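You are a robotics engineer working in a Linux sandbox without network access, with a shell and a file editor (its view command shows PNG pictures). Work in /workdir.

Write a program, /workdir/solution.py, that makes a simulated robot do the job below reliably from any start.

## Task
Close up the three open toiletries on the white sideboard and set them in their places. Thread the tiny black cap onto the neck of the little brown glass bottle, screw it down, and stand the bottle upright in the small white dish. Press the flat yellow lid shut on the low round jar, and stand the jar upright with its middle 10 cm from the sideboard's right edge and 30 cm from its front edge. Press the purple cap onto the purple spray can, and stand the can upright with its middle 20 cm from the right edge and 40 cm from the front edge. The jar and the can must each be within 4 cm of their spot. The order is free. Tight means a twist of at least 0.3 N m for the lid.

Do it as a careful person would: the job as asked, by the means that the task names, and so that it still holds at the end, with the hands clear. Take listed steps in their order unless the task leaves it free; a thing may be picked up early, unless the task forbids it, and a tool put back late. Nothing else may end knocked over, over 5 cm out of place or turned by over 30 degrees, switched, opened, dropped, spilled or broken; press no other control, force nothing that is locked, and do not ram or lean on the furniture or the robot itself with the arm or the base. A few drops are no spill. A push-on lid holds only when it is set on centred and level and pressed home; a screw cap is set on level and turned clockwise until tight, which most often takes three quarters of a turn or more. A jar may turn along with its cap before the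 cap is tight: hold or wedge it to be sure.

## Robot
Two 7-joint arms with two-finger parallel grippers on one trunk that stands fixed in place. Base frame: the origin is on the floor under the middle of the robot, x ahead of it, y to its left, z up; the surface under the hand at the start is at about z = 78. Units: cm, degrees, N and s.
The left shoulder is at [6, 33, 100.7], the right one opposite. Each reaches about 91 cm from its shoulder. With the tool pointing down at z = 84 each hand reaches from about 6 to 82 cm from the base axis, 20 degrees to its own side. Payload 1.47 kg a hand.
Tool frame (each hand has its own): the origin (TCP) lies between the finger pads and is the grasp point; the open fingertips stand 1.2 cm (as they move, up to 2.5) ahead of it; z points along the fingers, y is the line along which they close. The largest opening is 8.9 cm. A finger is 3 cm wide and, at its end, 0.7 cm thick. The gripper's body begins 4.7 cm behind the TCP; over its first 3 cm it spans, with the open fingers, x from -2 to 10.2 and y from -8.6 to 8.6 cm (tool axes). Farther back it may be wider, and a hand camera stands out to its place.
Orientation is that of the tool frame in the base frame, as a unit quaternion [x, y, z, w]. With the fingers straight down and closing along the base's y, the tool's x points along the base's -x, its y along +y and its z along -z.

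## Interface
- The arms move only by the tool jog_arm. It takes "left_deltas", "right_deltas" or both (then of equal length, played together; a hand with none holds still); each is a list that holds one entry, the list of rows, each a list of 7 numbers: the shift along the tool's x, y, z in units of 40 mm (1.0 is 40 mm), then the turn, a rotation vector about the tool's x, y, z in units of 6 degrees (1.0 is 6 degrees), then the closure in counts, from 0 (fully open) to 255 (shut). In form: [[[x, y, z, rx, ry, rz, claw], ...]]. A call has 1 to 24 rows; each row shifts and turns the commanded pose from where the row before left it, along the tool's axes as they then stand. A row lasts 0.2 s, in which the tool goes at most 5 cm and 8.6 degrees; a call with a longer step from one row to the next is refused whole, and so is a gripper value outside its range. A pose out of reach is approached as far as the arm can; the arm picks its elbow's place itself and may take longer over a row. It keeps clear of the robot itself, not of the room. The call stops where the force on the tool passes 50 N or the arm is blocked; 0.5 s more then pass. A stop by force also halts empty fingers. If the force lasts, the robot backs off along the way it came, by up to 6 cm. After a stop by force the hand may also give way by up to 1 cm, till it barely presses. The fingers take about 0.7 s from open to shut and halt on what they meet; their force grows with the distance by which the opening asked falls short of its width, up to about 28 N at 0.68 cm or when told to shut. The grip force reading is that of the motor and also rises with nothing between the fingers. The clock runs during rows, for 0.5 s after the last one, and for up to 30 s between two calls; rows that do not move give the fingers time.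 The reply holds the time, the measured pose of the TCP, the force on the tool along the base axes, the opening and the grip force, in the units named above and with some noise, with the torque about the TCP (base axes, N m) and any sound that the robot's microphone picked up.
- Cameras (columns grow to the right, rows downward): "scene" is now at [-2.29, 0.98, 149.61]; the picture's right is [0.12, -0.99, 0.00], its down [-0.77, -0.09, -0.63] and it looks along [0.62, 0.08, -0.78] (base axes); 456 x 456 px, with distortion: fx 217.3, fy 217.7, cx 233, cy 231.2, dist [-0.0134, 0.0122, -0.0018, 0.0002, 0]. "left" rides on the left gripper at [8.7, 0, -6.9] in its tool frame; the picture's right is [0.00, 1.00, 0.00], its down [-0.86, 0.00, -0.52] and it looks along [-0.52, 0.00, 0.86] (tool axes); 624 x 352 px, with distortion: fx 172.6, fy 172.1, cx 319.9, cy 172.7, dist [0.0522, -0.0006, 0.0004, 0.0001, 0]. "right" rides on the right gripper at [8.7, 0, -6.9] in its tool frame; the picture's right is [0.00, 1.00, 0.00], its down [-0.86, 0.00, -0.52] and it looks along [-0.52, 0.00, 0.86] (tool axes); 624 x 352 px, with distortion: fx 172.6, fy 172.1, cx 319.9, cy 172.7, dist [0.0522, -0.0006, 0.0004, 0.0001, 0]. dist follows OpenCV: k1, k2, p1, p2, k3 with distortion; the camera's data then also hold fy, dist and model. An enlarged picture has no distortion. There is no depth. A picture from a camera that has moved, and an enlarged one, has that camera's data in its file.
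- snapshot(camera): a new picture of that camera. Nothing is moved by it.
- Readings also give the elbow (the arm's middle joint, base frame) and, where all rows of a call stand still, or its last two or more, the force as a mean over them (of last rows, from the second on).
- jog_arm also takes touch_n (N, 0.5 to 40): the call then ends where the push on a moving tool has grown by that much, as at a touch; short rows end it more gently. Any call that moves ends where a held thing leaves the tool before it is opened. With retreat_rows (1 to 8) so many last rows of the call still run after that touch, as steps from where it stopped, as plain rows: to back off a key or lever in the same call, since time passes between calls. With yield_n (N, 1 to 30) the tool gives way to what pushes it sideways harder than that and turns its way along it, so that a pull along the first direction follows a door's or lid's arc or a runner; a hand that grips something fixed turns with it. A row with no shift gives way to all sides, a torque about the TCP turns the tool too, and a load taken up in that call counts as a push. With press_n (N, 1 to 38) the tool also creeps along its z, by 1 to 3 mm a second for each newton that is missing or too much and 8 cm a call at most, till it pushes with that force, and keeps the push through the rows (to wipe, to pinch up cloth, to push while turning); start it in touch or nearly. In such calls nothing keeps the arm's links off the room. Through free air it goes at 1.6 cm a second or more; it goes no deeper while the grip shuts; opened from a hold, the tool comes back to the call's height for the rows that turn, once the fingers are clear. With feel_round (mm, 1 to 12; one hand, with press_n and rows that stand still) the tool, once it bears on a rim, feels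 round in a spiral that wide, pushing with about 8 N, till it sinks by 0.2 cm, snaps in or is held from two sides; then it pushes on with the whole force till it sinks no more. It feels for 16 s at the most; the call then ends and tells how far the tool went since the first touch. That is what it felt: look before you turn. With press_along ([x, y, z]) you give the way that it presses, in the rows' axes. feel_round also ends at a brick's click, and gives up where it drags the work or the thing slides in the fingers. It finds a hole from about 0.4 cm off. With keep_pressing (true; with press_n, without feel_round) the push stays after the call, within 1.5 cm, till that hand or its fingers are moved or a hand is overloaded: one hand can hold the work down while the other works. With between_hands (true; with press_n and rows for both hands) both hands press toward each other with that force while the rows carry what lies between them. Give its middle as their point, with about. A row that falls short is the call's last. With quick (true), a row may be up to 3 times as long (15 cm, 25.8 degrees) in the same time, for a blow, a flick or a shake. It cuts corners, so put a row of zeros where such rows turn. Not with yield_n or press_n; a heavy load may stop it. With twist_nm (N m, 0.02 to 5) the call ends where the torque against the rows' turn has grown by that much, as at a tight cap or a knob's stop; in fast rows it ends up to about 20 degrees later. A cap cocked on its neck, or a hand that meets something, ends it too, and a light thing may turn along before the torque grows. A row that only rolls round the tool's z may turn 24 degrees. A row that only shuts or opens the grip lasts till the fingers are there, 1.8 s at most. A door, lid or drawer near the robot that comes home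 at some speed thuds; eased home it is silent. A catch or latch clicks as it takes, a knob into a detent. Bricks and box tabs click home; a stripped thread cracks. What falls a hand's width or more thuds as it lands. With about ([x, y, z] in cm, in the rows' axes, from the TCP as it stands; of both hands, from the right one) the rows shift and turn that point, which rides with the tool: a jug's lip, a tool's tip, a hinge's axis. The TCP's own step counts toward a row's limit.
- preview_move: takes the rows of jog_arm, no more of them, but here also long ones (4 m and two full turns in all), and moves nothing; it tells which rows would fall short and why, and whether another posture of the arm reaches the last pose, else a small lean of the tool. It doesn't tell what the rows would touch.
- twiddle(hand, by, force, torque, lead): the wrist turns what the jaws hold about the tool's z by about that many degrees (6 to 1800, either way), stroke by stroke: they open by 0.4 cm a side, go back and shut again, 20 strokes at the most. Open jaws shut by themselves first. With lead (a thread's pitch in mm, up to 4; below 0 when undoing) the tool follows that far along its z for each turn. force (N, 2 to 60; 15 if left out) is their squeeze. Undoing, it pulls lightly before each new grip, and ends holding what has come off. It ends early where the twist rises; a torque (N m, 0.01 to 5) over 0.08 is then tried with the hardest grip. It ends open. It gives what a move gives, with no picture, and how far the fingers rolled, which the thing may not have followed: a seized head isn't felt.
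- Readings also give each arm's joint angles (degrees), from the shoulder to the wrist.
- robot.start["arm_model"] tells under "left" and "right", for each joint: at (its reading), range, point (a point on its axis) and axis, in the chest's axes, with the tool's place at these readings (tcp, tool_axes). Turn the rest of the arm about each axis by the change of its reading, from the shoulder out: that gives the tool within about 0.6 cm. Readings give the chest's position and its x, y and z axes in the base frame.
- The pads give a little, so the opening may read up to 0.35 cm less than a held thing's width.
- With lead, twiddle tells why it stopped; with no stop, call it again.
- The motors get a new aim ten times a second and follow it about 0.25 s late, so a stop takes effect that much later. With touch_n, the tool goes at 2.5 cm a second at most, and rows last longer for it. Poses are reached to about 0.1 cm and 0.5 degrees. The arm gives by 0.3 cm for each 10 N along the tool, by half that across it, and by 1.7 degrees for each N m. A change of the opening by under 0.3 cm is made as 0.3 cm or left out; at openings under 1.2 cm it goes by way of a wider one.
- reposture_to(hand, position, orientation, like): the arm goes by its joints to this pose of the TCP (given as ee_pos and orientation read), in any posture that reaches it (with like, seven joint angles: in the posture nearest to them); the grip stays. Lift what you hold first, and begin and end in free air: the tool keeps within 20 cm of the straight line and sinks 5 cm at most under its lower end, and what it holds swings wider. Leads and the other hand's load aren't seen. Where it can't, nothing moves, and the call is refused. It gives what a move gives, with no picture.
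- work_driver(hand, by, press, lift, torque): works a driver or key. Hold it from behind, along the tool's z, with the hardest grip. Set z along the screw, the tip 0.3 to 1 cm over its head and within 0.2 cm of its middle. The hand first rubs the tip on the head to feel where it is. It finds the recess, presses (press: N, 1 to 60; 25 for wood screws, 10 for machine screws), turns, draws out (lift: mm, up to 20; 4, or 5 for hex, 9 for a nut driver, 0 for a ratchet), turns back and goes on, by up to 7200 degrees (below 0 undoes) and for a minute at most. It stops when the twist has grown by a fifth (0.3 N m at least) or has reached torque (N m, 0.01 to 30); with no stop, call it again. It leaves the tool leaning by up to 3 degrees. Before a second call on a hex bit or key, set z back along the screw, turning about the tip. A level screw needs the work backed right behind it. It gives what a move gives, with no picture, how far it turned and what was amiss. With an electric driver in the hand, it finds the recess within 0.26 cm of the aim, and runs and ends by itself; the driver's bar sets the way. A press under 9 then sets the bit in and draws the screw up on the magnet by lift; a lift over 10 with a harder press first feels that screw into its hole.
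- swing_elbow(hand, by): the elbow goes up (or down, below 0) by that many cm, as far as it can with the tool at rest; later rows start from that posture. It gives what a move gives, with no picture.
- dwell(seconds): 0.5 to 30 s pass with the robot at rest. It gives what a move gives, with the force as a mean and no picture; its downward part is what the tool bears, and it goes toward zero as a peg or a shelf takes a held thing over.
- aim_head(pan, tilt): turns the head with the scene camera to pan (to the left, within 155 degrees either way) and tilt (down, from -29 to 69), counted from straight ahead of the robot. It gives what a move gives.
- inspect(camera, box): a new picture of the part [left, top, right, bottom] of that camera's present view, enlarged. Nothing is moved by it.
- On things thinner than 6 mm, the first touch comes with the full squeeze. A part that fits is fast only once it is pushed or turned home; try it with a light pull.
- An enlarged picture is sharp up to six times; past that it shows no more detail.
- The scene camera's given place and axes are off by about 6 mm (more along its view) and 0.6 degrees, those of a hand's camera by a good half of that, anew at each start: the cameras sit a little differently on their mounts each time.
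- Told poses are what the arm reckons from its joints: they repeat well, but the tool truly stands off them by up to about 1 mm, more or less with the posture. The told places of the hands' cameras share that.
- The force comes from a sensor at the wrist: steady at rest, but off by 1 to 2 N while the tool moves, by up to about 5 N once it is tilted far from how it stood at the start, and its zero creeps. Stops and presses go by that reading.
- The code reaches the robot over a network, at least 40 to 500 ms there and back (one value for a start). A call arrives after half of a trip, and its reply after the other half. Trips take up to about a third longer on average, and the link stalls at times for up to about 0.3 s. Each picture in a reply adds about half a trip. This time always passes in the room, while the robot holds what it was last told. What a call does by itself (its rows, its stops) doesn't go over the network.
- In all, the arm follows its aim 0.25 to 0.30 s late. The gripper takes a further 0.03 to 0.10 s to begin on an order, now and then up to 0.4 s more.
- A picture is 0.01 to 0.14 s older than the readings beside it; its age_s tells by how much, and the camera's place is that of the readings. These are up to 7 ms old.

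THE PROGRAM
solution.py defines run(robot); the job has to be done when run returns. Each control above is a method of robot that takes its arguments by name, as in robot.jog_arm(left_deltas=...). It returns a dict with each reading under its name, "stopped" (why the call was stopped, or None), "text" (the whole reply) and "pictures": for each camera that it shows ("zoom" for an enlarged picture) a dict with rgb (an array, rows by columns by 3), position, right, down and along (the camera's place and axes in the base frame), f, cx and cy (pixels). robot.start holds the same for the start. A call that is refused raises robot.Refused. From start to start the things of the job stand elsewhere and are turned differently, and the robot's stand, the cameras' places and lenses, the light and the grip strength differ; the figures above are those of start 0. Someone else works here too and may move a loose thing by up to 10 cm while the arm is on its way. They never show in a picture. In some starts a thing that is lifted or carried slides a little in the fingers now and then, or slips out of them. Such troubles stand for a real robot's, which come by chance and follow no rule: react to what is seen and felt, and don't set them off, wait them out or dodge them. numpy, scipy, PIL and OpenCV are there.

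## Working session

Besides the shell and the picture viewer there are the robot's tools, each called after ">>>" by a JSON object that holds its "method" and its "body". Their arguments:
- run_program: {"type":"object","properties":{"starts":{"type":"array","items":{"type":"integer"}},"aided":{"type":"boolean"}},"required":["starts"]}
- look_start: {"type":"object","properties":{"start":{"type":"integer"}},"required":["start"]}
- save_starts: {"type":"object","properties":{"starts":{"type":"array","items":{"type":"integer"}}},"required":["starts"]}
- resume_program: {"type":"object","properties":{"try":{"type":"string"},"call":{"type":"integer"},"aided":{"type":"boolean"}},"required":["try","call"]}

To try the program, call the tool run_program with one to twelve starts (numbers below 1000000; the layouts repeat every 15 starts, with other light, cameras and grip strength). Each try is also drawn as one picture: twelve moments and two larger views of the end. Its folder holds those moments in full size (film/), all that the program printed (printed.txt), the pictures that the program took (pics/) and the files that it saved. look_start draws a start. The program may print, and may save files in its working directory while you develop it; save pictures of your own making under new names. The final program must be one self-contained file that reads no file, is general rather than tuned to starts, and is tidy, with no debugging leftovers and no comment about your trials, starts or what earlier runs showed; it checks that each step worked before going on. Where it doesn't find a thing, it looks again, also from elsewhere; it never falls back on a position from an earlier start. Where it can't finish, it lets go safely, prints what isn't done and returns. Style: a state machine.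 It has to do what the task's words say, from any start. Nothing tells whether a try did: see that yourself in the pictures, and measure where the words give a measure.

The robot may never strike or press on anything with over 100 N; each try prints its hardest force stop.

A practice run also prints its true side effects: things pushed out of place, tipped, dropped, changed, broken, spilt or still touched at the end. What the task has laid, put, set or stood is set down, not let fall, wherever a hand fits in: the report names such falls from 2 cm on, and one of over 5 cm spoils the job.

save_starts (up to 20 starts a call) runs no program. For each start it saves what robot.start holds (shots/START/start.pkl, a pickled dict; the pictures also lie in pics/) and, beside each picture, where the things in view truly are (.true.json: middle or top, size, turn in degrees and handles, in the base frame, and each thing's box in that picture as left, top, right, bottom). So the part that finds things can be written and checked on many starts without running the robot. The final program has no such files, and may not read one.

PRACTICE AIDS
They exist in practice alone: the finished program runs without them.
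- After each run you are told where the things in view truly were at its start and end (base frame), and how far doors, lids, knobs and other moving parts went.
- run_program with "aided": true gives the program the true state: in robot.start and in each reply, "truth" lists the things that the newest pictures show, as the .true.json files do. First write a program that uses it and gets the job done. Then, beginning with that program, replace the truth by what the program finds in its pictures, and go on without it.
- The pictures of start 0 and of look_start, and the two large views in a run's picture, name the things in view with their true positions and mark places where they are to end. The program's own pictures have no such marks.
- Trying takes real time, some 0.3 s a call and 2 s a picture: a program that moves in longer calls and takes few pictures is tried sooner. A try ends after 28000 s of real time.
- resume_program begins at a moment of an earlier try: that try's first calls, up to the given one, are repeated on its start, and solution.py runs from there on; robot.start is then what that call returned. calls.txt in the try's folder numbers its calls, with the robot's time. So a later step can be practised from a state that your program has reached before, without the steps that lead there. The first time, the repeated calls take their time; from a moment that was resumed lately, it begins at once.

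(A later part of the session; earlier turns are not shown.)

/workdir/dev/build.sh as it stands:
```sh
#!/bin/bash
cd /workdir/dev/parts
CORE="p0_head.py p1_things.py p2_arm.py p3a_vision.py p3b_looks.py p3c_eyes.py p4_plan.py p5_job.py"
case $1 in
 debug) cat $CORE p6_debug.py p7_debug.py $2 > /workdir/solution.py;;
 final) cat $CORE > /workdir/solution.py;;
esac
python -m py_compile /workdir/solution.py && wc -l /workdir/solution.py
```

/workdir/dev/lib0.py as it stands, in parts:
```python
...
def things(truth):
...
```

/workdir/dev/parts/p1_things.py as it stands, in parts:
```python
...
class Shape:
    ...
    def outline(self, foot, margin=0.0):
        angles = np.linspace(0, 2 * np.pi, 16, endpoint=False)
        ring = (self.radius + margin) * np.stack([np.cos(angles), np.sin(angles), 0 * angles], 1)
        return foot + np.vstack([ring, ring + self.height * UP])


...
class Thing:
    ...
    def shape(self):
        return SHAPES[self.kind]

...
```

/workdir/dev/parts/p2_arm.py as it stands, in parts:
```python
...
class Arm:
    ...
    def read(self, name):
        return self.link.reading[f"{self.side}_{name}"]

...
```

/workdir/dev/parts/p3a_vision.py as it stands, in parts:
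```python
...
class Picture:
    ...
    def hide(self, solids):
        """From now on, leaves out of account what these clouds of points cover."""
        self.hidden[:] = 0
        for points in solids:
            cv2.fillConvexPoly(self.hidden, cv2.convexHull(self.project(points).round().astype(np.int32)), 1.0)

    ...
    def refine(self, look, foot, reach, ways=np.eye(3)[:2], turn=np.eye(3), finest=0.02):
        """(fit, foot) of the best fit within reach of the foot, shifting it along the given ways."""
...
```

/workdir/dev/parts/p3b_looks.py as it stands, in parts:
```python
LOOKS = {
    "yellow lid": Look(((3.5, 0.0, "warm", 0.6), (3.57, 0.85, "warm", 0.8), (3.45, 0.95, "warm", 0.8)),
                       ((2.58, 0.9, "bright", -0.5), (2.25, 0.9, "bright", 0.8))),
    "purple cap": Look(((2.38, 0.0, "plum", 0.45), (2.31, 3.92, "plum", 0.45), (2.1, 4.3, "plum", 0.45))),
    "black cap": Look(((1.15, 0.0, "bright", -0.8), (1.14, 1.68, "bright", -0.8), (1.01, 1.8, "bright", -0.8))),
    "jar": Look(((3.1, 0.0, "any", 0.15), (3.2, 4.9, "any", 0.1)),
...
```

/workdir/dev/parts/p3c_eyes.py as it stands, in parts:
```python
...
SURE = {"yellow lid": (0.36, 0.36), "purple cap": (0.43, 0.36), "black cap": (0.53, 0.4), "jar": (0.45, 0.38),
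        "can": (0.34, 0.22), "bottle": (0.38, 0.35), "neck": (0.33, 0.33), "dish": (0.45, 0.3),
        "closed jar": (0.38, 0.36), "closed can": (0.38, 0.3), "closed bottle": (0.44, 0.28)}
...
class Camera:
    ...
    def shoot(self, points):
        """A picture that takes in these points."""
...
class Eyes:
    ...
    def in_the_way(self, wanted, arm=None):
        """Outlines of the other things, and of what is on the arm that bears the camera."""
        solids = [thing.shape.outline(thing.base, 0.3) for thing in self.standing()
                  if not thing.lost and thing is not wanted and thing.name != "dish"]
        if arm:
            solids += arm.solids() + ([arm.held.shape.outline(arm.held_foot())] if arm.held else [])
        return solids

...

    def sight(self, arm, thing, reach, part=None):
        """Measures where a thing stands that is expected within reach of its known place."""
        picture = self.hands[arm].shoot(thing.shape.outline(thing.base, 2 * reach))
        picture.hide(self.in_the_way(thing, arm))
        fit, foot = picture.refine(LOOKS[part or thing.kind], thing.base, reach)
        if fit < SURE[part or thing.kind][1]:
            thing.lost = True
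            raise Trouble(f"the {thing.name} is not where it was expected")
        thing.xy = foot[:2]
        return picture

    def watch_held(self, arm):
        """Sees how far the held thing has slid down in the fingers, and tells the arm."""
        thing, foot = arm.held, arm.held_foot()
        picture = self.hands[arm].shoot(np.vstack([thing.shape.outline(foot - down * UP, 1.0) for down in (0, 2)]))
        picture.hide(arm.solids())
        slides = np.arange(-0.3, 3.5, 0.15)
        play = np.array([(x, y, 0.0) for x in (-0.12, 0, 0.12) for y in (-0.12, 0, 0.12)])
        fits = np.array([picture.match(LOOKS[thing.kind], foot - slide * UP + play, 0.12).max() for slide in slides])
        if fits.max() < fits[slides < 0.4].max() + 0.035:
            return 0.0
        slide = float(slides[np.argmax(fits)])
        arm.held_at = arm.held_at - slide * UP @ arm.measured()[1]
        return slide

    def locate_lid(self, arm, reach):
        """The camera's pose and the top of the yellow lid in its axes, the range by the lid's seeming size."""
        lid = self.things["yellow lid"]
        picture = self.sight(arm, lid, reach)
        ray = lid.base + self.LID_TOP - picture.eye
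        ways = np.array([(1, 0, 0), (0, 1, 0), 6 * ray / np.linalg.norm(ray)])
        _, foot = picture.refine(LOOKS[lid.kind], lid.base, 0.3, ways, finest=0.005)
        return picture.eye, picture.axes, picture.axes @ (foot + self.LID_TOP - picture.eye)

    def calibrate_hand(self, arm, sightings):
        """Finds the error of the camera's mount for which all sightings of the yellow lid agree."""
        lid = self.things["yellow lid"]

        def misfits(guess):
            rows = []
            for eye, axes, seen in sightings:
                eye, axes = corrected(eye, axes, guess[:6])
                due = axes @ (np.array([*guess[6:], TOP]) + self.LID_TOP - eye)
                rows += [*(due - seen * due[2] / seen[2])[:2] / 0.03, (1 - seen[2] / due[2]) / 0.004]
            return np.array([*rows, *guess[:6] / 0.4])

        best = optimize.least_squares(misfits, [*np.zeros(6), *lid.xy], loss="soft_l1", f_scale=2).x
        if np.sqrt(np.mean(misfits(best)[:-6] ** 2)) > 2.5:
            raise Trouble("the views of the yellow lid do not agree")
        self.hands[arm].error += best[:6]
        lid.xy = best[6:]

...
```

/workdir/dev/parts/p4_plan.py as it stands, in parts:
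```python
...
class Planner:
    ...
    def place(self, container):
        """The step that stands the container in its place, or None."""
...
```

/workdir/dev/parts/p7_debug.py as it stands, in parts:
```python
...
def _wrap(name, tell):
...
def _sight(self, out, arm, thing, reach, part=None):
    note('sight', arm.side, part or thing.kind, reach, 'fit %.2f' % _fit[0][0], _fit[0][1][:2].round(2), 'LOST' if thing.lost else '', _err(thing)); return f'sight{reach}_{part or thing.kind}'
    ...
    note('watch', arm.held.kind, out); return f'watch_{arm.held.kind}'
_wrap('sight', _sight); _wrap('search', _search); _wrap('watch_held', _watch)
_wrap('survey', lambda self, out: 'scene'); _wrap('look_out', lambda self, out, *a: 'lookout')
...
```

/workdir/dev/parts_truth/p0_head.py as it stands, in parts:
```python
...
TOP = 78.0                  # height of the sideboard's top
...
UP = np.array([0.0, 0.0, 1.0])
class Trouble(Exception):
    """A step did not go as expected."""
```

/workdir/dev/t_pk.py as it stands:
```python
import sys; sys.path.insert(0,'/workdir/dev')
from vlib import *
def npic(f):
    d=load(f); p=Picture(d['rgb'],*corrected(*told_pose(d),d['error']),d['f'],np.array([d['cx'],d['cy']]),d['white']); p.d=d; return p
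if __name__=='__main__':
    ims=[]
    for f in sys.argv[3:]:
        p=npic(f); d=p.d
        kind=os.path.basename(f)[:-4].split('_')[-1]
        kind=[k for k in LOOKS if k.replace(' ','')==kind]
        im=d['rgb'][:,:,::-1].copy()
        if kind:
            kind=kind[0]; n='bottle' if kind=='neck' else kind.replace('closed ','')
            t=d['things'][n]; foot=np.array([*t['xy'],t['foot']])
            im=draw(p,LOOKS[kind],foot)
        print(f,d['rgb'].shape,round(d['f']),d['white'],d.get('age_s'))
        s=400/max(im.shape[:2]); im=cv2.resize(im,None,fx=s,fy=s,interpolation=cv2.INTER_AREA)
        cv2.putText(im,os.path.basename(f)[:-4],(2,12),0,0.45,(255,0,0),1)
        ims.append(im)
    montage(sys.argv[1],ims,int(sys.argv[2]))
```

View /workdir/view/a.png

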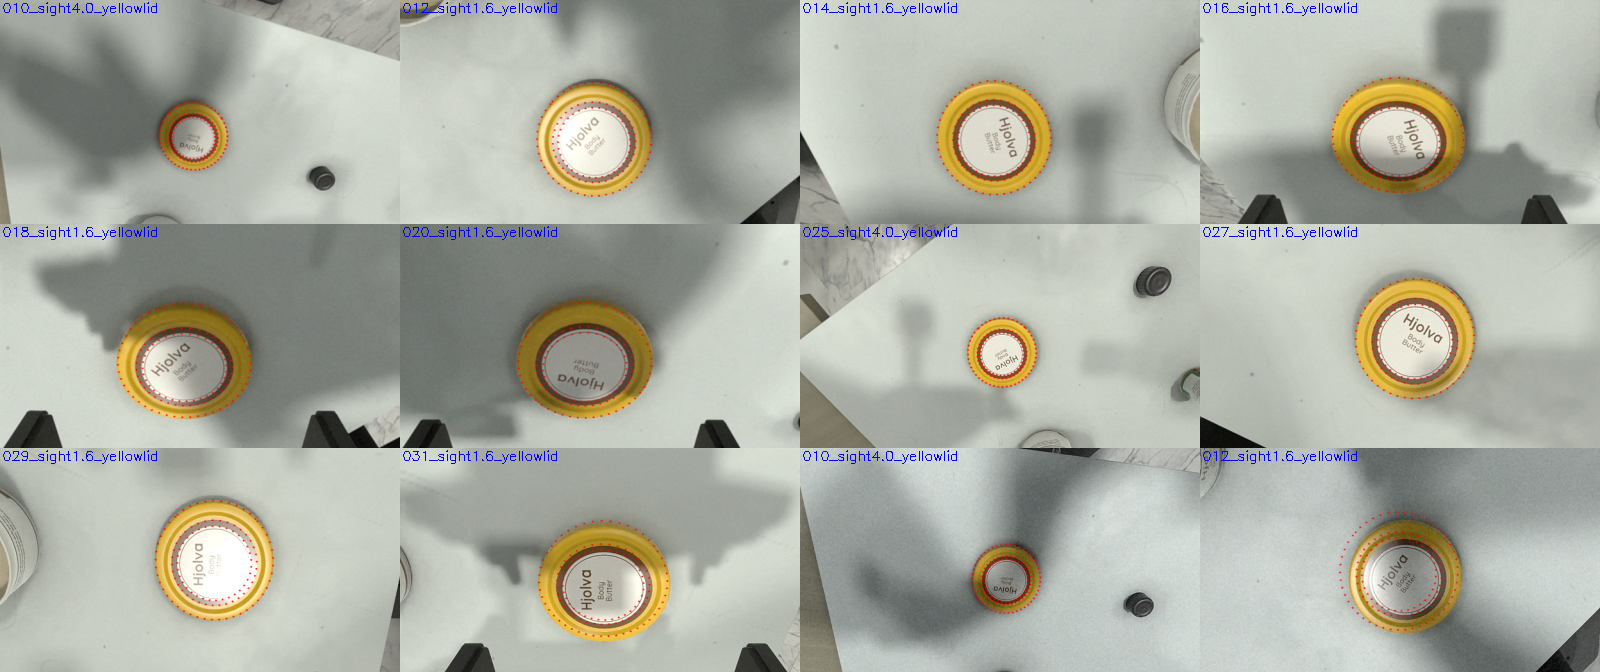

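```bash
cd /workdir; cat > dev/t_cal.py <<'EOF'
from t_pk import *
for run in ('017_start0','017_start13'):
  for f in sorted(glob.glob(f'/workdir/runs/{run}/*sight*.pkl'))[:14]:
    p=npic(f); d=p.d; t=d['things']['yellow lid']; base=np.array([*t['xy'],TOP]); look=LOOKS['yellow lid']
    t0=time.time()
    f0,foot=p.refine(look,base,1.6)
    f1,foot=p.refine(look,base,1.6,finest=0.15)
    ray=foot+0.9*UP-p.eye
    ways=np.array([(1,0,0),(0,1,0),6*ray/np.linalg.norm(ray)])
    f2,foot2=p.refine(look,foot,0.45,ways,finest=0.005)
    print(f[14:],'%.2f %.2f %.2f'%(f0,f1,f2),foot2.round(2),'range %.1f'%np.linalg.norm(ray),'%.2fs'%(time.time()-t0), d['truth']['yellow lid']['centre'])
EOF
cd dev; python t_cal.py
```

```text
017_start0/010_sight4.0_yellowlid.pkl 0.65 0.67 0.65 [ 46.45 -10.46  78.05] range 29.4 0.11s [46.0, -10.0, 78.5]
017_start0/012_sight1.6_yellowlid.pkl 0.52 0.54 0.53 [46.32 -9.54 78.  ] range 29.5 0.09s [46.0, -10.0, 78.5]
017_start0/014_sight1.6_yellowlid.pkl 0.67 0.71 0.67 [ 45.74 -10.09  78.03] range 29.3 0.13s [46.0, -10.0, 78.5]
017_start0/016_sight1.6_yellowlid.pkl 0.54 0.66 0.66 [ 45.68 -10.14  78.26] range 15.6 0.13s [46.0, -10.0, 78.5]
017_start0/018_sight1.6_yellowlid.pkl 0.40 0.56 0.60 [46.3  -9.71 78.29] range 16.1 0.14s [46.0, -10.0, 78.5]
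017_start0/020_sight1.6_yellowlid.pkl 0.38 0.58 0.62 [ 46.42 -10.4   78.35] range 15.7 0.13s [46.0, -10.0, 78.5]
017_start0/025_sight4.0_yellowlid.pkl 0.70 0.71 0.71 [45.57 -9.56 78.3 ] range 29.2 0.12s [46.0, -10.0, 78.5]
017_start0/027_sight1.6_yellowlid.pkl 0.62 0.65 0.67 [46.72 -9.74 78.27] range 29.3 0.13s [46.0, -10.0, 78.5]
017_start0/029_sight1.6_yellowlid.pkl 0.48 0.50 0.53 [ 45.97 -10.58  78.27] range 29.2 0.12s [46.0, -10.0, 78.5]
017_start0/031_sight1.6_yellowlid.pkl 0.35 0.47 0.68 [ 45.9  -10.64  78.55] range 15.4 0.13s [46.0, -10.0, 78.5]
017_start0/036_sight4.0_yellowlid.pkl 0.65 0.67 0.65 [ 46.26 -10.06  77.84] range 29.3 0.11s [46.0, -10.0, 78.5]
017_start0/038_sight1.6_yellowlid.pkl 0.50 0.53 0.52 [46.1  -9.98 77.76] range 29.1 0.13s [46.0, -10.0, 78.5]
017_start0/040_sight1.6_yellowlid.pkl 0.65 0.70 0.67 [ 46.16 -10.16  77.76] range 29.1 0.14s [46.0, -10.0, 78.5]
017_start0/042_sight1.6_yellowlid.pkl 0.65 0.68 0.65 [ 46.11 -10.08  78.05] range 15.6 0.15s [46.0, -10.0, 78.5]
017_start13/010_sight4.0_yellowlid.pkl 0.56 0.63 0.69 [ 41.5  -14.8   77.22] range 29.5 0.14s [41.0, -15.0, 78.5]
017_start13/012_sight1.6_yellowlid.pkl 0.31 0.38 0.57 [ 40.59 -14.58  77.17] range 29.6 0.15s [41.0, -15.0, 78.5]
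017_start13/017_sight4.0_yellowlid.pkl 0.55 0.63 0.70 [ 41.46 -14.78  77.19] range 29.6 0.14s [41.0, -15.0, 78.5]
017_start13/019_sight1.6_yellowlid.pkl 0.31 0.38 0.55 [ 40.58 -14.58  77.22] range 29.8 0.13s [41.0, -15.0, 78.5]
017_start13/025_sight4.0_yellowlid.pkl 0.57 0.63 0.69 [ 41.5  -14.82  77.22] range 29.7 0.09s [41.0, -15.0, 78.5]
017_start13/027_sight1.6_yellowlid.pkl 0.31 0.38 0.56 [ 40.59 -14.6   77.22] range 29.9 0.10s [41.0, -15.0, 78.5]
017_start13/032_sight4.0_yellowlid.pkl 0.56 0.63 0.70 [ 41.5  -14.8   77.22] range 29.8 0.12s [41.0, -15.0, 78.5]
017_start13/034_sight1.6_yellowlid.pkl 0.30 0.36 0.54 [ 40.58 -14.58  77.2 ] range 29.9 0.10s [41.0, -15.0, 78.5]
017_start13/040_sight4.0_yellowlid.pkl 0.58 0.64 0.70 [ 41.53 -14.8   77.25] range 29.4 0.09s [41.0, -15.0, 78.5]
017_start13/042_sight1.6_yellowlid.pkl 0.30 0.38 0.57 [ 40.58 -14.59  77.17] range 29.4 0.09s [41.0, -15.0, 78.5]
017_start13/047_sight4.0_yellowlid.pkl 0.56 0.63 0.70 [ 41.47 -14.79  77.22] range 29.4 0.09s [41.0, -15.0, 78.5]
017_start13/049_sight1.6_yellowlid.pkl 0.30 0.39 0.55 [ 40.58 -14.61  77.2 ] range 29.6 0.11s [41.0, -15.0, 78.5]
017_start13/055_sight4.0_yellowlid.pkl 0.55 0.62 0.70 [ 41.47 -14.75  77.19] range 29.4 0.08s [41.0, -15.0, 78.5]
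017_start13/057_sight1.6_yellowlid.pkl 0.31 0.43 0.56 [ 40.61 -14.61  77.22] range 29.7 0.14s [41.0, -15.0, 78.5]
```

```bash
cd /workdir; python - <<'EOF'
p='dev/parts/p3c_eyes.py'; s=open(p).read()
old=s[s.index('    def sight(self'):s.index('    def watch_held')]
new='''    def close_up(self, arm, thing, reach):
        picture = self.hands[arm].shoot(thing.shape.outline(thing.base, 2 * reach))
        picture.hide(self.in_the_way(thing, arm))
        return picture

    @staticmethod
    def accept(thing, kind, fit, foot):
        if fit < SURE[kind][1]:
            thing.lost = True
            raise Trouble(f"the {thing.name} is not where it was expected")
        thing.xy = foot[:2]

    def sight(self, arm, thing, reach, part=None):
        """Measures where a thing stands that is expected within reach of its known place."""
        kind = part or thing.kind
        self.accept(thing, kind, *self.close_up(arm, thing, reach).refine(LOOKS[kind], thing.base, reach))

'''
s=s.replace(old,new)
old=s[s.index('        picture = self.sight(arm, lid, reach)'):s.index('    def calibrate_hand')]
new='''        picture = self.close_up(arm, lid, reach)
        _, foot = picture.refine(LOOKS[lid.kind], lid.base, reach, finest=0.15)
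        ray = foot + self.LID_TOP - picture.eye
        ways = np.array([(1, 0, 0), (0, 1, 0), 6 * ray / np.linalg.norm(ray)])
        fit, foot = picture.refine(LOOKS[lid.kind], foot, 0.45, ways, finest=0.005)
        self.accept(lid, lid.kind, fit, foot)
        return picture.eye, picture.axes, picture.axes @ (foot + self.LID_TOP - picture.eye)

'''
s=s.replace(old,new)
open(p,'w').write(s)
p='dev/parts/p7_debug.py'; s=open(p).read()
s=s.replace("_wrap('sight', _sight);","_wrap('locate_lid', lambda self, out, arm, reach: _sight(self, out, arm, self.things['yellow lid'], reach)); _wrap('sight', _sight);")
open(p,'w').write(s)
EOF
dev/build.sh debug
```

```text
1436 /workdir/solution.py
```

>>> {"method": "run_program", "body": {"starts": [0,13], "aided": true}}

```text
start 0: the program ran to its end; ended at 526 s after 312 calls; force stops 0; side effects: none; picture: runs/018_start0/film.png
truly, at the start (base frame, cm): oil dropper bottle middle [59.1, 6.8, 82.0], turned 58.0 degrees; trinket dish middle [89.4, 16.0, 79.2], turned -151.0 degrees; body butter jar middle [59.4, -11.3, 80.5], turned 25.0 degrees; white sideboard top top [68.0, 45.0, 78.0], turned -90.0 degrees; hair spray can middle [46.3, 27.9, 85.7], turned 94.0 degrees; lid middle [46.0, -10.0, 78.5], turned -90.0 degrees; lid middle [47.0, 5.0, 78.9], turned -90.0 degrees; lid middle [46.0, 20.0, 80.1], turned -90.0 degrees
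truly, at the end (base frame, cm): oil dropper bottle middle [55.6, 6.6, 82.0], turned 88.0 degrees; trinket dish middle [89.4, 16.0, 79.2], turned -151.0 degrees; body butter jar middle [64.6, -19.8, 80.5], turned 14.0 degrees; white sideboard top top [68.0, 45.0, 78.0], turned -90.0 degrees; hair spray can middle [74.7, -9.9, 85.7], turned 58.0 degrees; tail comb middle [39.5, -57.0, 75.9], turned -82.0 degrees
truly, parts that move: sideboard right door turns from 0 (shut) to 88 (open) degrees: 0 at the start, 0 to 0 on the way, 0 at the end; sideboard top drawer slides from 0 (shut) to 400 (open) mm: 0 at the start, 0 to 0 on the way, 0 at the end
SET_DOWN: the dish is not where it was expected
CARRY: there is no clear way for the bottle
CARRY: there is no clear way for the bottle
CARRY: there is no clear way for the bottle
CARRY: there is no clear way for the bottle
CARRY: there is no clear way for the bottle
CARRY: there is no clear way for the bottle
CARRY: there is no clear way for the bottle
CARRY: there is no clear way for the bottle
CARRY: there is no clear way for the bottle
CARRY: there is no clear way for the bottle
CARRY: there is no clear way for the bottle
CARRY: there is no clear way for the bottle
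CARRY: there is no clear way for the bottle
CARRY: there is no clear way for the bottle
CARRY: there is no clear way for the bottle
CARRY: there is no clear way for the bottle
CARRY: there is no clear way for the bottle
CARRY: there is no clear way for the bottle
CARRY: there is no clear way for the bottle
CARRY: there is no clear way for the bottle
CARRY: there is no clear way for the bottle
CARRY: there is no clear way for the bottle
CARRY: there is no clear way for the bottle
CARRY: there is no clear way for the bottle
Not done: the bottle is not in its place.

start 13: the program ran to its end; ended at 477 s after 278 calls; force stops 0; side effects: none; picture: runs/018_start13/film.png
truly, at the start (base frame, cm): oil dropper bottle middle [59.0, -2.7, 82.0], turned -79.0 degrees; trinket dish middle [74.7, 8.9, 79.2], turned 140.0 degrees; body butter jar middle [56.0, -13.3, 80.5], turned -47.0 degrees; white sideboard top top [63.0, 40.0, 78.0], turned -90.0 degrees; hair spray can middle [62.5, 21.6, 85.7], turned 88.0 degrees; lid middle [41.0, 15.0, 80.1], turned -90.0 degrees; lid middle [42.0, 0.0, 78.9], turned -90.0 degrees; lid middle [41.0, -15.0, 78.5], turned -90.0 degrees
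truly, at the end (base frame, cm): oil dropper bottle middle [74.7, 9.0, 82.8], turned -64.0 degrees; trinket dish middle [74.7, 8.9, 79.2], turned 140.0 degrees; body butter jar middle [59.6, -25.1, 80.5], turned -59.0 degrees; white sideboard top top [63.0, 40.0, 78.0], turned -90.0 degrees; hair spray can middle [69.7, -15.0, 85.7], turned 62.0 degrees; lid middle [59.6, -25.1, 82.8], turned -108.0 degrees; tail comb middle [34.5, -62.0, 75.9], turned -82.0 degrees
truly, parts that move: sideboard right door turns from 0 (shut) to 88 (open) degrees: 0 at the start, 0 to 0 on the way, 0 at the end; sideboard top drawer slides from 0 (shut) to 400 (open) mm: 0 at the start, 0 to 0 on the way, 0 at the end; sideboard middle drawer slides from 0 (shut) to 400 (open) mm: 0 at the start, 0 to 0 on the way, 0 at the end
CARRY: the purple cap left the fingers
All three are closed and stand in their places.
```

```bash
cd /workdir; grep '@' runs/018_start0/log.txt | grep -v 'search head' | head -150 | cut -c1-150
```

```text
@ STATE survey 1.2 
@ STATE calibrate 16.1 
@ sight left yellow lid 4.0 fit 0.65 [ 46.51 -10.45]  [ 0.51 -0.45]
@ sight left yellow lid 1.6 fit 0.52 [46.29 -9.67]  [0.29 0.33]
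@ sight left yellow lid 1.6 fit 0.70 [ 45.69 -10.12]  [-0.31 -0.14]
@ sight left yellow lid 1.6 fit 0.66 [ 45.69 -10.15]  [-0.31 -0.15]
@ sight left yellow lid 1.6 fit 0.60 [46.27 -9.67]  [0.27 0.33]
@ sight left yellow lid 1.6 fit 0.63 [ 46.4 -10.4]  [ 0.4 -0.4]
@ mount left [ 0.37 -0.37  0.12  0.21 -0.05 -0.1 ]
@ sight right yellow lid 4.0 fit 0.71 [45.63 -9.51]  [-0.37  0.49]
@ sight right yellow lid 1.6 fit 0.67 [46.67 -9.78]  [0.67 0.22]
@ sight right yellow lid 1.6 fit 0.53 [ 45.96 -10.58]  [-0.04 -0.58]
@ sight right yellow lid 1.6 fit 0.68 [ 45.9  -10.68]  [-0.1  -0.68]
@ sight right yellow lid 1.6 fit 0.57 [46.71 -9.82]  [0.71 0.18]
@ sight right yellow lid 1.6 fit 0.67 [45.6  -9.52]  [-0.4   0.48]
@ mount right [-0.21  0.27  0.75  0.11 -0.13 -0.04]
@ STATE survey 101.5 
@ STATE choose 101.5 
@ STATE approach 101.5 ('yellow lid', 'right', 0.0, [59.5, -11.3, 82.3], 'h 26.54', 'turned 0')
@ sight right yellow lid 3.0 fit 0.66 [46.09 -9.96]  [0.09 0.04]
@ sight right yellow lid 0.9 fit 0.59 [ 46.05 -10.03]  [ 0.05 -0.03]
@ STATE take 124.1 ('yellow lid', 'right', 0.0, [59.5, -11.3, 82.3], 'h -0.46', 'turned 0')
@ STATE carry 128.2 ('yellow lid', 'right', 0.0, [59.5, -11.3, 82.3], 'h -4.25', 'turned 0')
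@ watch yellow lid 0.0
@ watch yellow lid 0.0
@ watch yellow lid 0.0
@ STATE set_lid_on 133.4 ('yellow lid', 'right', 0.0, [59.5, -11.3, 82.3], 'h 2.62', 'turned 0')
@ sight right jar 2.0 fit 0.58 [ 59.57 -11.3 ]  [0.17 0.  ]
@ sight right jar 0.6 fit 0.56 [ 59.56 -11.3 ]  [0.16 0.  ]
@ STATE press_lid 140.0 ('yellow lid', 'right', 0.0, [59.5, -11.3, 82.3], 'h 0.56', 'turned 0')
@ sight right closed jar 0.9 fit 0.58 [ 59.69 -11.15]  [-0.01  0.05]
@ STATE survey 153.9 
@ STATE choose 158.0 
@ STATE approach 158.0 ('closed jar', 'right', 0.0, [64.7, -19.8, 78.0], 'h 28.23', 'turned 0')
@ sight right closed jar 3.0 fit 0.65 [ 59.75 -11.15]  [0.05 0.05]
@ sight right closed jar 0.9 fit 0.58 [ 59.75 -11.26]  [ 0.05 -0.06]
@ STATE take 166.8 ('closed jar', 'right', 0.0, [64.7, -19.8, 78.0], 'h 5.70', 'turned 0')
@ STATE carry 171.5 ('closed jar', 'right', 0.0, [64.7, -19.8, 78.0], 'h 0.09', 'turned 0')
@ watch closed jar 0.0
@ watch closed jar 0.0
@ STATE set_down 175.4 ('closed jar', 'right', 0.0, [64.7, -19.8, 78.0], 'h 3.16', 'turned 0')
@ sight right closed jar 0.9 fit 0.53 [ 64.65 -19.79]  [0.05 0.01]
@ STATE survey 181.4 
@ STATE choose 185.3 
@ STATE approach 185.3 ('can', 'left', 0.0, [46.6, 30.1, 78.0], 'h 20.51', 'turned 0')
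@ sight left can 3.0 fit 0.33 [46.44 27.9 ]  [ 0.14 -0.  ]
@ sight left can 0.9 fit 0.27 [46.48 27.88]  [ 0.18 -0.02]
@ STATE take 193.1 ('can', 'left', 0.0, [46.6, 30.1, 78.0], 'h 8.62', 'turned 0')
@ STATE carry 199.2 ('can', 'left', 0.0, [46.6, 30.1, 78.0], 'h -0.06', 'turned 0')
@ watch can 0.0
@ watch can 0.0
@ STATE set_down 202.0 ('can', 'left', 0.0, [46.6, 30.1, 78.0], 'h 2.89', 'turned 0')
@ sight left can 0.9 fit 0.27 [46.46 30.08]  [ 0.06 -0.02]
@ STATE survey 208.2 
@ STATE choose 210.8 
@ STATE approach 210.8 ('purple cap', 'left', 0.0, [46.5, 30.1, 90.3], 'h 16.91', 'turned 0')
@ sight left purple cap 3.0 fit 0.45 [46.21 19.99]  [ 0.21 -0.01]
@ sight left purple cap 0.9 fit 0.51 [46.15 20.  ]  [0.15 0.  ]
@ STATE take 220.7 ('purple cap', 'left', 0.0, [46.5, 30.1, 90.3], 'h -6.06', 'turned 0')
@ STATE carry 225.8 ('purple cap', 'left', 0.0, [46.5, 30.1, 90.3], 'h -12.19', 'turned 0')
@ watch purple cap 0.0
@ watch purple cap 0.0
@ watch purple cap 0.0
@ STATE set_lid_on 235.6 ('purple cap', 'left', 0.0, [46.5, 30.1, 90.3], 'h 4.75', 'turned 0')
@ sight left can 2.0 fit 0.31 [46.55 30.06]  [ 0.15 -0.04]
@ sight left can 0.6 fit 0.31 [46.5  30.05]  [ 0.1  -0.05]
@ STATE press_lid 246.8 ('purple cap', 'left', 0.0, [46.5, 30.1, 90.3], 'h 0.04', 'turned 0')
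@ sight left closed can 0.9 fit 0.40 [46.65 29.97]  [ 0.15 -0.03]
@ STATE survey 254.0 
@ STATE choose 256.5 
@ STATE approach 256.5 ('closed can', 'right', -25.0, [74.7, -9.8, 78.0], 'h 19.60', 'turned 0')
@ sight right closed can 3.0 fit 0.47 [46.48 29.96]  [-0.02 -0.04]
@ sight right closed can 0.9 fit 0.46 [46.48 29.94]  [-0.02 -0.06]
@ STATE take 268.4 ('closed can', 'right', -25.0, [74.7, -9.8, 78.0], 'h 8.76', 'turned 0')
@ STATE carry 274.6 ('closed can', 'right', -25.0, [74.7, -9.8, 78.0], 'h 0.08', 'turned 0')
@ watch closed can 0.0
@ watch closed can 0.0
@ STATE set_down 283.4 ('closed can', 'right', -25.0, [74.7, -9.8, 78.0], 'h 3.03', 'turned 0')
@ sight right closed can 0.9 fit 0.44 [74.62 -9.9 ]  [-0.08  0.  ]
@ STATE survey 289.6 
@ STATE choose 294.0 
@ STATE approach 294.0 ('bottle', 'left', 0.0, [55.7, 6.1, 78.0], 'h 27.72', 'turned 0')
@ sight left bottle 3.0 fit 0.58 [59.26  6.74]  [ 0.16 -0.06]
@ sight left bottle 0.9 fit 0.55 [59.22  6.72]  [ 0.12 -0.08]
@ STATE take 304.9 ('bottle', 'left', 0.0, [55.7, 6.1, 78.0], 'h 8.40', 'turned 0')
@ STATE carry 310.2 ('bottle', 'left', 0.0, [55.7, 6.1, 78.0], 'h 0.06', 'turned 0')
@ watch bottle 0.0
@ watch bottle 0.0
@ STATE set_down 313.2 ('bottle', 'left', 0.0, [55.7, 6.1, 78.0], 'h 3.24', 'turned 0')
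@ sight left bottle 0.9 fit 0.55 [55.56  6.18]  [ 0.06 -0.02]
@ STATE survey 319.8 
@ STATE choose 324.2 
@ STATE approach 324.2 ('black cap', 'right', 0.0, [55.6, 6.2, 84.6], 'h 23.40', 'turned 0')
@ sight right black cap 3.0 fit 0.59 [47.13  5.04]  [0.13 0.04]
@ sight right black cap 0.9 fit 0.54 [47.11  4.93]  [ 0.11 -0.07]
@ STATE take 335.2 ('black cap', 'right', 0.0, [55.6, 6.2, 84.6], 'h -2.10', 'turned 0')
@ STATE carry 339.2 ('black cap', 'right', 0.0, [55.6, 6.2, 84.6], 'h -6.59', 'turned 0')
@ watch black cap 0.0
@ watch black cap 0.0
@ watch black cap 0.0
@ STATE steady_bottle 347.3 ('black cap', 'right', 0.0, [55.6, 6.2, 84.6], 'h -2.66', 'turned 0')
@ sight left bottle 3.0 fit 0.56 [55.71  6.5 ]  [0.21 0.3 ]
@ sight left bottle 0.9 fit 0.57 [55.64  6.43]  [0.14 0.23]
@ STATE set_lid_on 362.6 ('black cap', 'right', 0.0, [55.6, 6.2, 84.6], 'h -2.64', 'turned 0')
@ sight right neck 0.9 fit 0.48 [55.69  6.28]  [0.09 0.08]
@ STATE screw_cap 378.3 ('black cap', 'right', 0.0, [55.6, 6.2, 84.6], 'h 0.24', 'turned 0')
@ STATE leave_bottle 425.9 ('black cap', 'right', 0.0, [55.6, 6.2, 84.6], 'h 0.30', 'turned 271')
@ STATE survey 437.8 
@ STATE choose 446.6 
@ STATE approach 446.6 ('closed bottle', 'left', -62.0, [89.1, 15.8, 78.8], 'h 27.15', 'turned 271')
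@ sight left closed bottle 3.0 fit 0.54 [55.66  6.59]  [0.06 0.19]
@ sight left closed bottle 0.9 fit 0.54 [55.66  6.43]  [0.06 0.03]
@ STATE take 456.1 ('closed bottle', 'left', -62.0, [89.1, 15.8, 78.8], 'h 7.84', 'turned 271')
@ STATE carry 461.7 ('closed bottle', 'left', -62.0, [89.1, 15.8, 78.8], 'h -0.66', 'turned 271')
@ watch closed bottle 0.0
@ watch closed bottle 0.0
@ watch closed bottle 0.0
@ STATE set_down 469.5 ('closed bottle', 'left', -62.0, [89.1, 15.8, 78.8], 'h 5.39', 'turned 271')
@ sight left dish 2.0 fit 0.15 [89.32 16.09] LOST [-0.29 -0.16]
@ TROUBLE the dish is not where it was expected
@ STATE recover 469.5 ('closed bottle', 'left', -62.0, [89.1, 15.8, 78.8], 'h 5.39', 'turned 271')
@ STATE survey 471.0 
@ STATE choose 475.7 
@ STATE carry 475.7 ('closed bottle', 'left', -62.0, [55.7, 6.1, 78.0], 'h 28.09', 'turned 271')
@ TROUBLE there is no clear way for the bottle
@ STATE recover 475.7 ('closed bottle', 'left', -62.0, [55.7, 6.1, 78.0], 'h 28.09', 'turned 271')
@ STATE survey 478.3 
@ STATE choose 478.3 
@ STATE carry 478.3 ('closed bottle', 'left', -62.0, [55.7, 6.1, 78.0], 'h 28.09', 'turned 271')
@ TROUBLE there is no clear way for the bottle
@ STATE recover 478.3 ('closed bottle', 'left', -62.0, [55.7, 6.1, 78.0], 'h 28.09', 'turned 271')
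@ STATE survey 479.9 
@ STATE choose 479.9 
@ STATE carry 479.9 ('closed bottle', 'left', -62.0, [55.7, 6.1, 78.0], 'h 28.09', 'turned 271')
@ TROUBLE there is no clear way for the bottle
@ STATE recover 479.9 ('closed bottle', 'left', -62.0, [55.7, 6.1, 78.0], 'h 28.09', 'turned 271')
@ STATE survey 481.3 
@ STATE choose 481.3 
@ STATE carry 481.3 ('closed bottle', 'left', -62.0, [55.7, 6.1, 78.0], 'h 28.09', 'turned 271')
@ TROUBLE there is no clear way for the bottle
@ STATE recover 481.3 ('closed bottle', 'left', -62.0, [55.7, 6.1, 78.0], 'h 28.09', 'turned 271')
@ STATE survey 482.7 
@ STATE choose 482.7 
@ STATE carry 482.7 ('closed bottle', 'left', -62.0, [55.7, 6.1, 78.0], 'h 28.09', 'turned 271')
@ TROUBLE there is no clear way for the bottle
@ STATE recover 482.7 ('closed bottle', 'left', -62.0, [55.7, 6.1, 78.0], 'h 28.09', 'turned 271')
@ STATE survey 484.1 
@ STATE choose 484.1 
@ STATE carry 484.1 ('closed bottle', 'left', -62.0, [55.7, 6.1, 78.0], 'h 28.09', 'turned 271')
@ TROUBLE there is no clear way for the bottle
```

```bash
cd /workdir; grep '@' runs/018_start13/log.txt | grep -v 'search head' | cut -c1-150
```

```text
@ STATE survey 1.2 
@ STATE calibrate 15.8 
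@ sight left yellow lid 4.0 fit 0.69 [ 41.53 -14.81]  [0.53 0.19]
@ sight left yellow lid 1.6 fit 0.58 [ 40.6  -14.61]  [-0.4   0.39]
@ sight left yellow lid 1.6 fit 0.69 [ 40.87 -15.46]  [-0.13 -0.46]
@ sight left yellow lid 1.6 fit 0.68 [ 40.84 -15.47]  [-0.16 -0.47]
@ sight left yellow lid 1.6 fit 0.59 [ 40.62 -14.67]  [-0.38  0.33]
@ sight left yellow lid 1.6 fit 0.63 [ 41.43 -14.85]  [0.43 0.15]
@ mount left [-0.09 -0.17 -0.74  0.13 -0.01  0.08]
@ sight right yellow lid 4.0 fit 0.65 [ 40.92 -15.47]  [-0.08 -0.47]
@ sight right yellow lid 1.6 fit 0.63 [ 40.75 -14.81]  [-0.25  0.19]
@ sight right yellow lid 1.6 fit 0.47 [ 41.4  -14.94]  [0.4  0.06]
@ sight right yellow lid 1.6 fit 0.64 [ 41.34 -14.86]  [0.34 0.14]
@ sight right yellow lid 1.6 fit 0.61 [ 40.68 -14.89]  [-0.32  0.11]
@ sight right yellow lid 1.6 fit 0.64 [ 41.04 -15.44]  [ 0.04 -0.44]
@ mount right [ 0.25 -0.16 -0.48  0.65 -0.22 -0.06]
@ STATE survey 96.5 
@ STATE choose 96.5 
@ STATE approach 96.5 ('purple cap', 'left', 0.0, [62.6, 21.1, 90.3], 'h 17.11', 'turned 0')
@ sight left purple cap 3.0 fit 0.44 [40.93 15.02]  [-0.07  0.02]
@ sight left purple cap 0.9 fit 0.46 [40.85 15.04]  [-0.15  0.04]
@ STATE take 118.2 ('purple cap', 'left', 0.0, [62.6, 21.1, 90.3], 'h -6.04', 'turned 0')
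@ STATE carry 123.2 ('purple cap', 'left', 0.0, [62.6, 21.1, 90.3], 'h -12.27', 'turned 0')
@ watch purple cap 0.0
@ watch purple cap 0.0
@ TROUBLE the purple cap left the fingers
@ STATE recover 129.8 ('purple cap', 'left', 0.0, [62.6, 21.1, 90.3], 'h 4.55', 'turned 0')
@ STATE survey 131.1 
@ STATE choose 133.9 
@ STATE approach 133.9 ('yellow lid', 'right', 0.0, [56.0, -13.4, 82.3], 'h 26.44', 'turned 0')
@ sight right yellow lid 3.0 fit 0.61 [ 41.03 -15.05]  [ 0.03 -0.05]
@ sight right yellow lid 0.9 fit 0.58 [ 40.99 -15.05]  [-0.01 -0.05]
@ STATE take 143.5 ('yellow lid', 'right', 0.0, [56.0, -13.4, 82.3], 'h -0.46', 'turned 0')
@ STATE carry 148.3 ('yellow lid', 'right', 0.0, [56.0, -13.4, 82.3], 'h -4.35', 'turned 0')
@ watch yellow lid 0.0
@ watch yellow lid 0.0
@ watch yellow lid 0.0
@ STATE set_lid_on 152.8 ('yellow lid', 'right', 0.0, [56.0, -13.4, 82.3], 'h 2.49', 'turned 0')
@ sight right jar 2.0 fit 0.55 [ 56.05 -13.39]  [ 0.05 -0.09]
@ sight right jar 0.6 fit 0.54 [ 56.11 -13.35]  [ 0.11 -0.05]
@ STATE press_lid 158.4 ('yellow lid', 'right', 0.0, [56.0, -13.4, 82.3], 'h 0.61', 'turned 0')
@ sight right closed jar 0.9 fit 0.58 [ 56.3  -13.29]  [-0.   -0.09]
@ STATE survey 171.9 
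@ STATE choose 175.7 
@ STATE approach 175.7 ('closed jar', 'right', 0.0, [59.6, -25.1, 78.0], 'h 28.12', 'turned 0')
@ sight right closed jar 3.0 fit 0.62 [ 56.34 -13.27]  [ 0.04 -0.07]
@ sight right closed jar 0.9 fit 0.59 [ 56.28 -13.29]  [-0.02 -0.09]
@ STATE take 183.7 ('closed jar', 'right', 0.0, [59.6, -25.1, 78.0], 'h 5.72', 'turned 0')
@ STATE carry 188.5 ('closed jar', 'right', 0.0, [59.6, -25.1, 78.0], 'h 0.02', 'turned 0')
@ watch closed jar 0.0
@ watch closed jar 0.0
@ STATE set_down 192.4 ('closed jar', 'right', 0.0, [59.6, -25.1, 78.0], 'h 3.00', 'turned 0')
@ sight right closed jar 0.9 fit 0.59 [ 59.6  -25.14]  [-0.   -0.04]
@ STATE survey 198.1 
@ STATE choose 201.3 
@ STATE approach 201.3 ('can', 'left', 0.0, [65.8, 18.9, 78.0], 'h 20.54', 'turned 0')
@ sight left can 3.0 fit 0.37 [62.3  21.68]  [-0.2   0.08]
@ sight left can 0.9 fit 0.31 [62.36 21.69]  [-0.14  0.09]
@ STATE take 209.2 ('can', 'left', 0.0, [65.8, 18.9, 78.0], 'h 8.67', 'turned 0')
@ STATE carry 215.0 ('can', 'left', 0.0, [65.8, 18.9, 78.0], 'h 0.02', 'turned 0')
@ watch can 0.0
@ watch can 0.0
@ STATE set_down 218.1 ('can', 'left', 0.0, [65.8, 18.9, 78.0], 'h 2.94', 'turned 0')
@ sight left can 0.9 fit 0.38 [65.87 18.83]  [-0.03  0.03]
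@ STATE survey 224.1 
@ STATE choose 227.3 
@ STATE approach 227.3 ('purple cap', 'left', 0.0, [65.9, 18.8, 90.3], 'h 17.09', 'turned 0')
@ sight left purple cap 3.0 fit 0.45 [56.37 21.08]  [-0.13  0.08]
@ sight left purple cap 0.9 fit 0.45 [56.31 21.06]  [-0.19  0.06]
@ STATE take 236.2 ('purple cap', 'left', 0.0, [65.9, 18.8, 90.3], 'h -6.00', 'turned 0')
@ STATE carry 241.2 ('purple cap', 'left', 0.0, [65.9, 18.8, 90.3], 'h -12.21', 'turned 0')
@ watch purple cap 0.0
@ watch purple cap 0.0
@ watch purple cap 0.0
@ STATE set_lid_on 247.8 ('purple cap', 'left', 0.0, [65.9, 18.8, 90.3], 'h 4.72', 'turned 0')
@ sight left can 2.0 fit 0.37 [65.85 18.85]  [-0.05  0.05]
@ sight left can 0.6 fit 0.33 [65.84 18.84]  [-0.06  0.04]
@ STATE press_lid 258.1 ('purple cap', 'left', 0.0, [65.9, 18.8, 90.3], 'h 0.06', 'turned 0')
@ sight left closed can 0.9 fit 0.41 [65.79 18.78]  [-0.11  0.08]
@ STATE survey 266.0 
@ STATE choose 269.0 
@ STATE approach 269.0 ('closed can', 'right', -35.0, [69.6, -15.2, 78.0], 'h 19.72', 'turned 0')
@ sight right closed can 3.0 fit 0.45 [65.86 18.54]  [-0.04 -0.16]
@ sight right closed can 0.9 fit 0.44 [65.86 18.52]  [-0.04 -0.18]
@ STATE take 279.7 ('closed can', 'right', -35.0, [69.6, -15.2, 78.0], 'h 8.78', 'turned 0')
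@ STATE carry 285.7 ('closed can', 'right', -35.0, [69.6, -15.2, 78.0], 'h -0.05', 'turned 0')
@ watch closed can 0.0
@ watch closed can 0.0
@ STATE set_down 291.4 ('closed can', 'right', -35.0, [69.6, -15.2, 78.0], 'h 2.81', 'turned 0')
@ sight right closed can 0.9 fit 0.47 [ 69.57 -15.1 ]  [-0.13 -0.1 ]
@ STATE survey 297.4 
@ STATE choose 301.2 
@ STATE approach 301.2 ('bottle', 'right', 0.0, [56.7, -5.1, 78.0], 'h 27.60', 'turned 0')
@ sight right bottle 3.0 fit 0.59 [59.06 -2.79]  [ 0.06 -0.09]
@ sight right bottle 0.9 fit 0.57 [58.96 -2.83]  [-0.04 -0.13]
@ STATE take 311.5 ('bottle', 'right', 0.0, [56.7, -5.1, 78.0], 'h 8.40', 'turned 0')
@ STATE carry 317.3 ('bottle', 'right', 0.0, [56.7, -5.1, 78.0], 'h 0.05', 'turned 0')
@ watch bottle 0.0
@ watch bottle 0.0
@ STATE set_down 319.9 ('bottle', 'right', 0.0, [56.7, -5.1, 78.0], 'h 3.11', 'turned 0')
@ sight right bottle 0.9 fit 0.59 [56.86 -5.1 ]  [-0.04 -0.1 ]
@ STATE survey 325.8 
@ STATE choose 330.2 
@ STATE approach 330.2 ('black cap', 'right', 0.0, [56.9, -5.1, 84.6], 'h 23.29', 'turned 0')
@ sight right black cap 3.0 fit 0.56 [42.05 -0.1 ]  [ 0.05 -0.1 ]
@ sight right black cap 0.9 fit 0.59 [42.01 -0.1 ]  [ 0.01 -0.1 ]
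@ STATE take 339.5 ('black cap', 'right', 0.0, [56.9, -5.1, 84.6], 'h -2.03', 'turned 0')
@ STATE carry 343.3 ('black cap', 'right', 0.0, [56.9, -5.1, 84.6], 'h -6.57', 'turned 0')
@ watch black cap 0.0
@ watch black cap 0.0
@ watch black cap 0.0
@ STATE steady_bottle 351.0 ('black cap', 'right', 0.0, [56.9, -5.1, 84.6], 'h -2.44', 'turned 0')
@ sight left bottle 3.0 fit 0.52 [56.82 -4.78]  [-0.08  0.22]
@ sight left bottle 0.9 fit 0.51 [56.8  -4.86]  [-0.1   0.14]
@ STATE set_lid_on 364.6 ('black cap', 'right', 0.0, [56.9, -5.1, 84.6], 'h -2.45', 'turned 0')
@ sight right neck 0.9 fit 0.49 [56.84 -5.14]  [ 0.04 -0.14]
@ STATE screw_cap 379.8 ('black cap', 'right', 0.0, [56.9, -5.1, 84.6], 'h -0.01', 'turned 0')
@ STATE leave_bottle 424.4 ('black cap', 'right', 0.0, [56.9, -5.1, 84.6], 'h 0.29', 'turned 262')
@ STATE survey 434.9 
@ STATE choose 443.7 
@ STATE approach 443.7 ('closed bottle', 'left', -25.0, [74.2, 8.4, 78.8], 'h 26.68', 'turned 262')
@ sight left closed bottle 3.0 fit 0.55 [56.65 -4.8 ]  [-0.15  0.1 ]
@ sight left closed bottle 0.9 fit 0.43 [56.65 -4.88]  [-0.15  0.02]
@ STATE take 452.4 ('closed bottle', 'left', -25.0, [74.2, 8.4, 78.8], 'h 7.74', 'turned 262')
@ STATE carry 458.4 ('closed bottle', 'left', -25.0, [74.2, 8.4, 78.8], 'h -0.73', 'turned 262')
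@ watch closed bottle 0.0
@ watch closed bottle 0.0
@ watch closed bottle 0.0
@ STATE set_down 464.4 ('closed bottle', 'left', -25.0, [74.2, 8.4, 78.8], 'h 5.10', 'turned 262')
@ sight left dish 2.0 fit 0.35 [74.65  8.97]  [-0.05  0.07]
@ sight left closed bottle 0.9 fit 0.48 [74.59  8.95]  [-0.11 -0.05]
@ STATE survey 472.9 
@ STATE choose 477.3 
@ STATE finish 477.3 ('closed bottle', 'left', -25.0, [74.6, 9.0, 78.8], 'h 26.73', 'turned 262')
```

```bash
cd /workdir; python dev/t_pk.py a 4 runs/018_start0/*dish.pkl runs/018_start13/*dish.pkl $(ls runs/018_start0/*watch_closedb*.pkl) $(ls runs/018_start13/*watch_closedb*.pkl); grep -n -B12 -A3 'left the fingers' runs/018_start13/log.txt | cut -c1-330
```

```text
runs/018_start0/258_sight2.0_dish.pkl (350, 624, 3) 340 [108. 111. 105.] 0.134
runs/018_start13/271_sight2.0_dish.pkl (350, 624, 3) 357 [104. 109. 107.] 0.026
runs/018_start0/253_watch_closedbottle.pkl (350, 624, 3) 514 [108. 111. 105.] 0.119
runs/018_start0/255_watch_closedbottle.pkl (350, 624, 3) 522 [108. 111. 105.] 0.133
runs/018_start0/257_watch_closedbottle.pkl (350, 624, 3) 518 [108. 111. 105.] 0.108
runs/018_start13/266_watch_closedbottle.pkl (350, 624, 3) 425 [104. 109. 107.] 0.053
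runs/018_start13/268_watch_closedbottle.pkl (350, 624, 3) 422 [104. 109. 107.] 0.041
runs/018_start13/270_watch_closedbottle.pkl (350, 624, 3) 422 [104. 109. 107.] 0.039
146-    {'stopped': None, 'time_s': 124.7, 'ee_pos': [40.81, 15.06, 84.38], 'wrist_force': [-0.8, -0.2, -0.8], 'ft_torque': [0.03, -0.11, 0.0], 'opening': 4.56, 'grip_force': 27.4, 'joint angles': [-2.6, -3.8, 30.0, 143.2, 2.8, 40.1, -2.0]}
147-    left joints allow a turn about the tool's z of: [170.0, -180.0]
148-#50 inspect {'camera': 'left', 'box': [259, 148, 383, 282]}
149-@ watch purple cap 0.0
150-#51 jog_arm {'left_deltas': '6 rows sum [7.44, -6.72, 0.0, 0.0, 0.0, -15.54] claw 255'}
151-    {'stopped': None, 'time_s': 126.7, 'ee_pos': [50.22, 18.67, 84.33], 'wrist_force': [0.1, -0.7, -0.2], 'ft_torque': [0.11, 0.02, 0.01], 'opening': 4.56, 'grip_force': 27.5, 'joint angles': [-6.0, 10.0, 24.2, 127.9, -5.8, 43.0, 10.1]}
152-    left joints allow a turn about the tool's z of: [220.0, -170.0]
153-#52 inspect {'camera': 'left', 'box': [259, 149, 384, 282]}
154-@ watch purple cap 0.0
155-#53 jog_arm {'left_deltas': '12 rows sum [7.54, -4.91, -13.9, 0.0, 0.0, 0.0] claw 255'}
156-    {'stopped': 'stopped in row 12 (left hand): the held thing left the tool; the commanded pose is now the measured one', 'time_s': 129.8, 'ee_pos': [58.54, 22.02, 98.21], 'wrist_force': [-0.2, -0.1, -0.7], 'ft_torque': [0.02, -0.01, 0.01], 'opening': 1.03, 'grip_force': 3.1, 'joint angles': [-7.5, 13.3, 21.5, 98.8, -4.9, 6
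157-    left joints allow a turn about the tool's z of: [180.0, -170.0] | heard: thud | stopped in row 12 (left hand): the held thing left the tool; the commanded pose is now the measured one
158:@ TROUBLE the purple cap left the fingers
159-@ STATE recover 129.8 ('purple cap', 'left', 0.0, [62.6, 21.1, 90.3], 'h 4.55', 'turned 0')
160-#54 jog_arm {'left_deltas': '1 rows sum [0.0, 0.0, 0.0, 0.0, 0.0, 0.0] claw 168'}
161-    {'stopped': None, 'time_s': 131.1, 'ee_pos': [58.57, 22.01, 98.24], 'wrist_force': [-0.4, -0.5, -0.3], 'mean force': [-0.25, -0.38, -0.24], 'ft_torque': [0.07, -0.05, 0.01], 'opening': 3.0, 'grip_force': 0.2, 'joint angles': [-7.5, 13.2, 21.5, 99.0, -4.9, 68.8, 3.2]}
```

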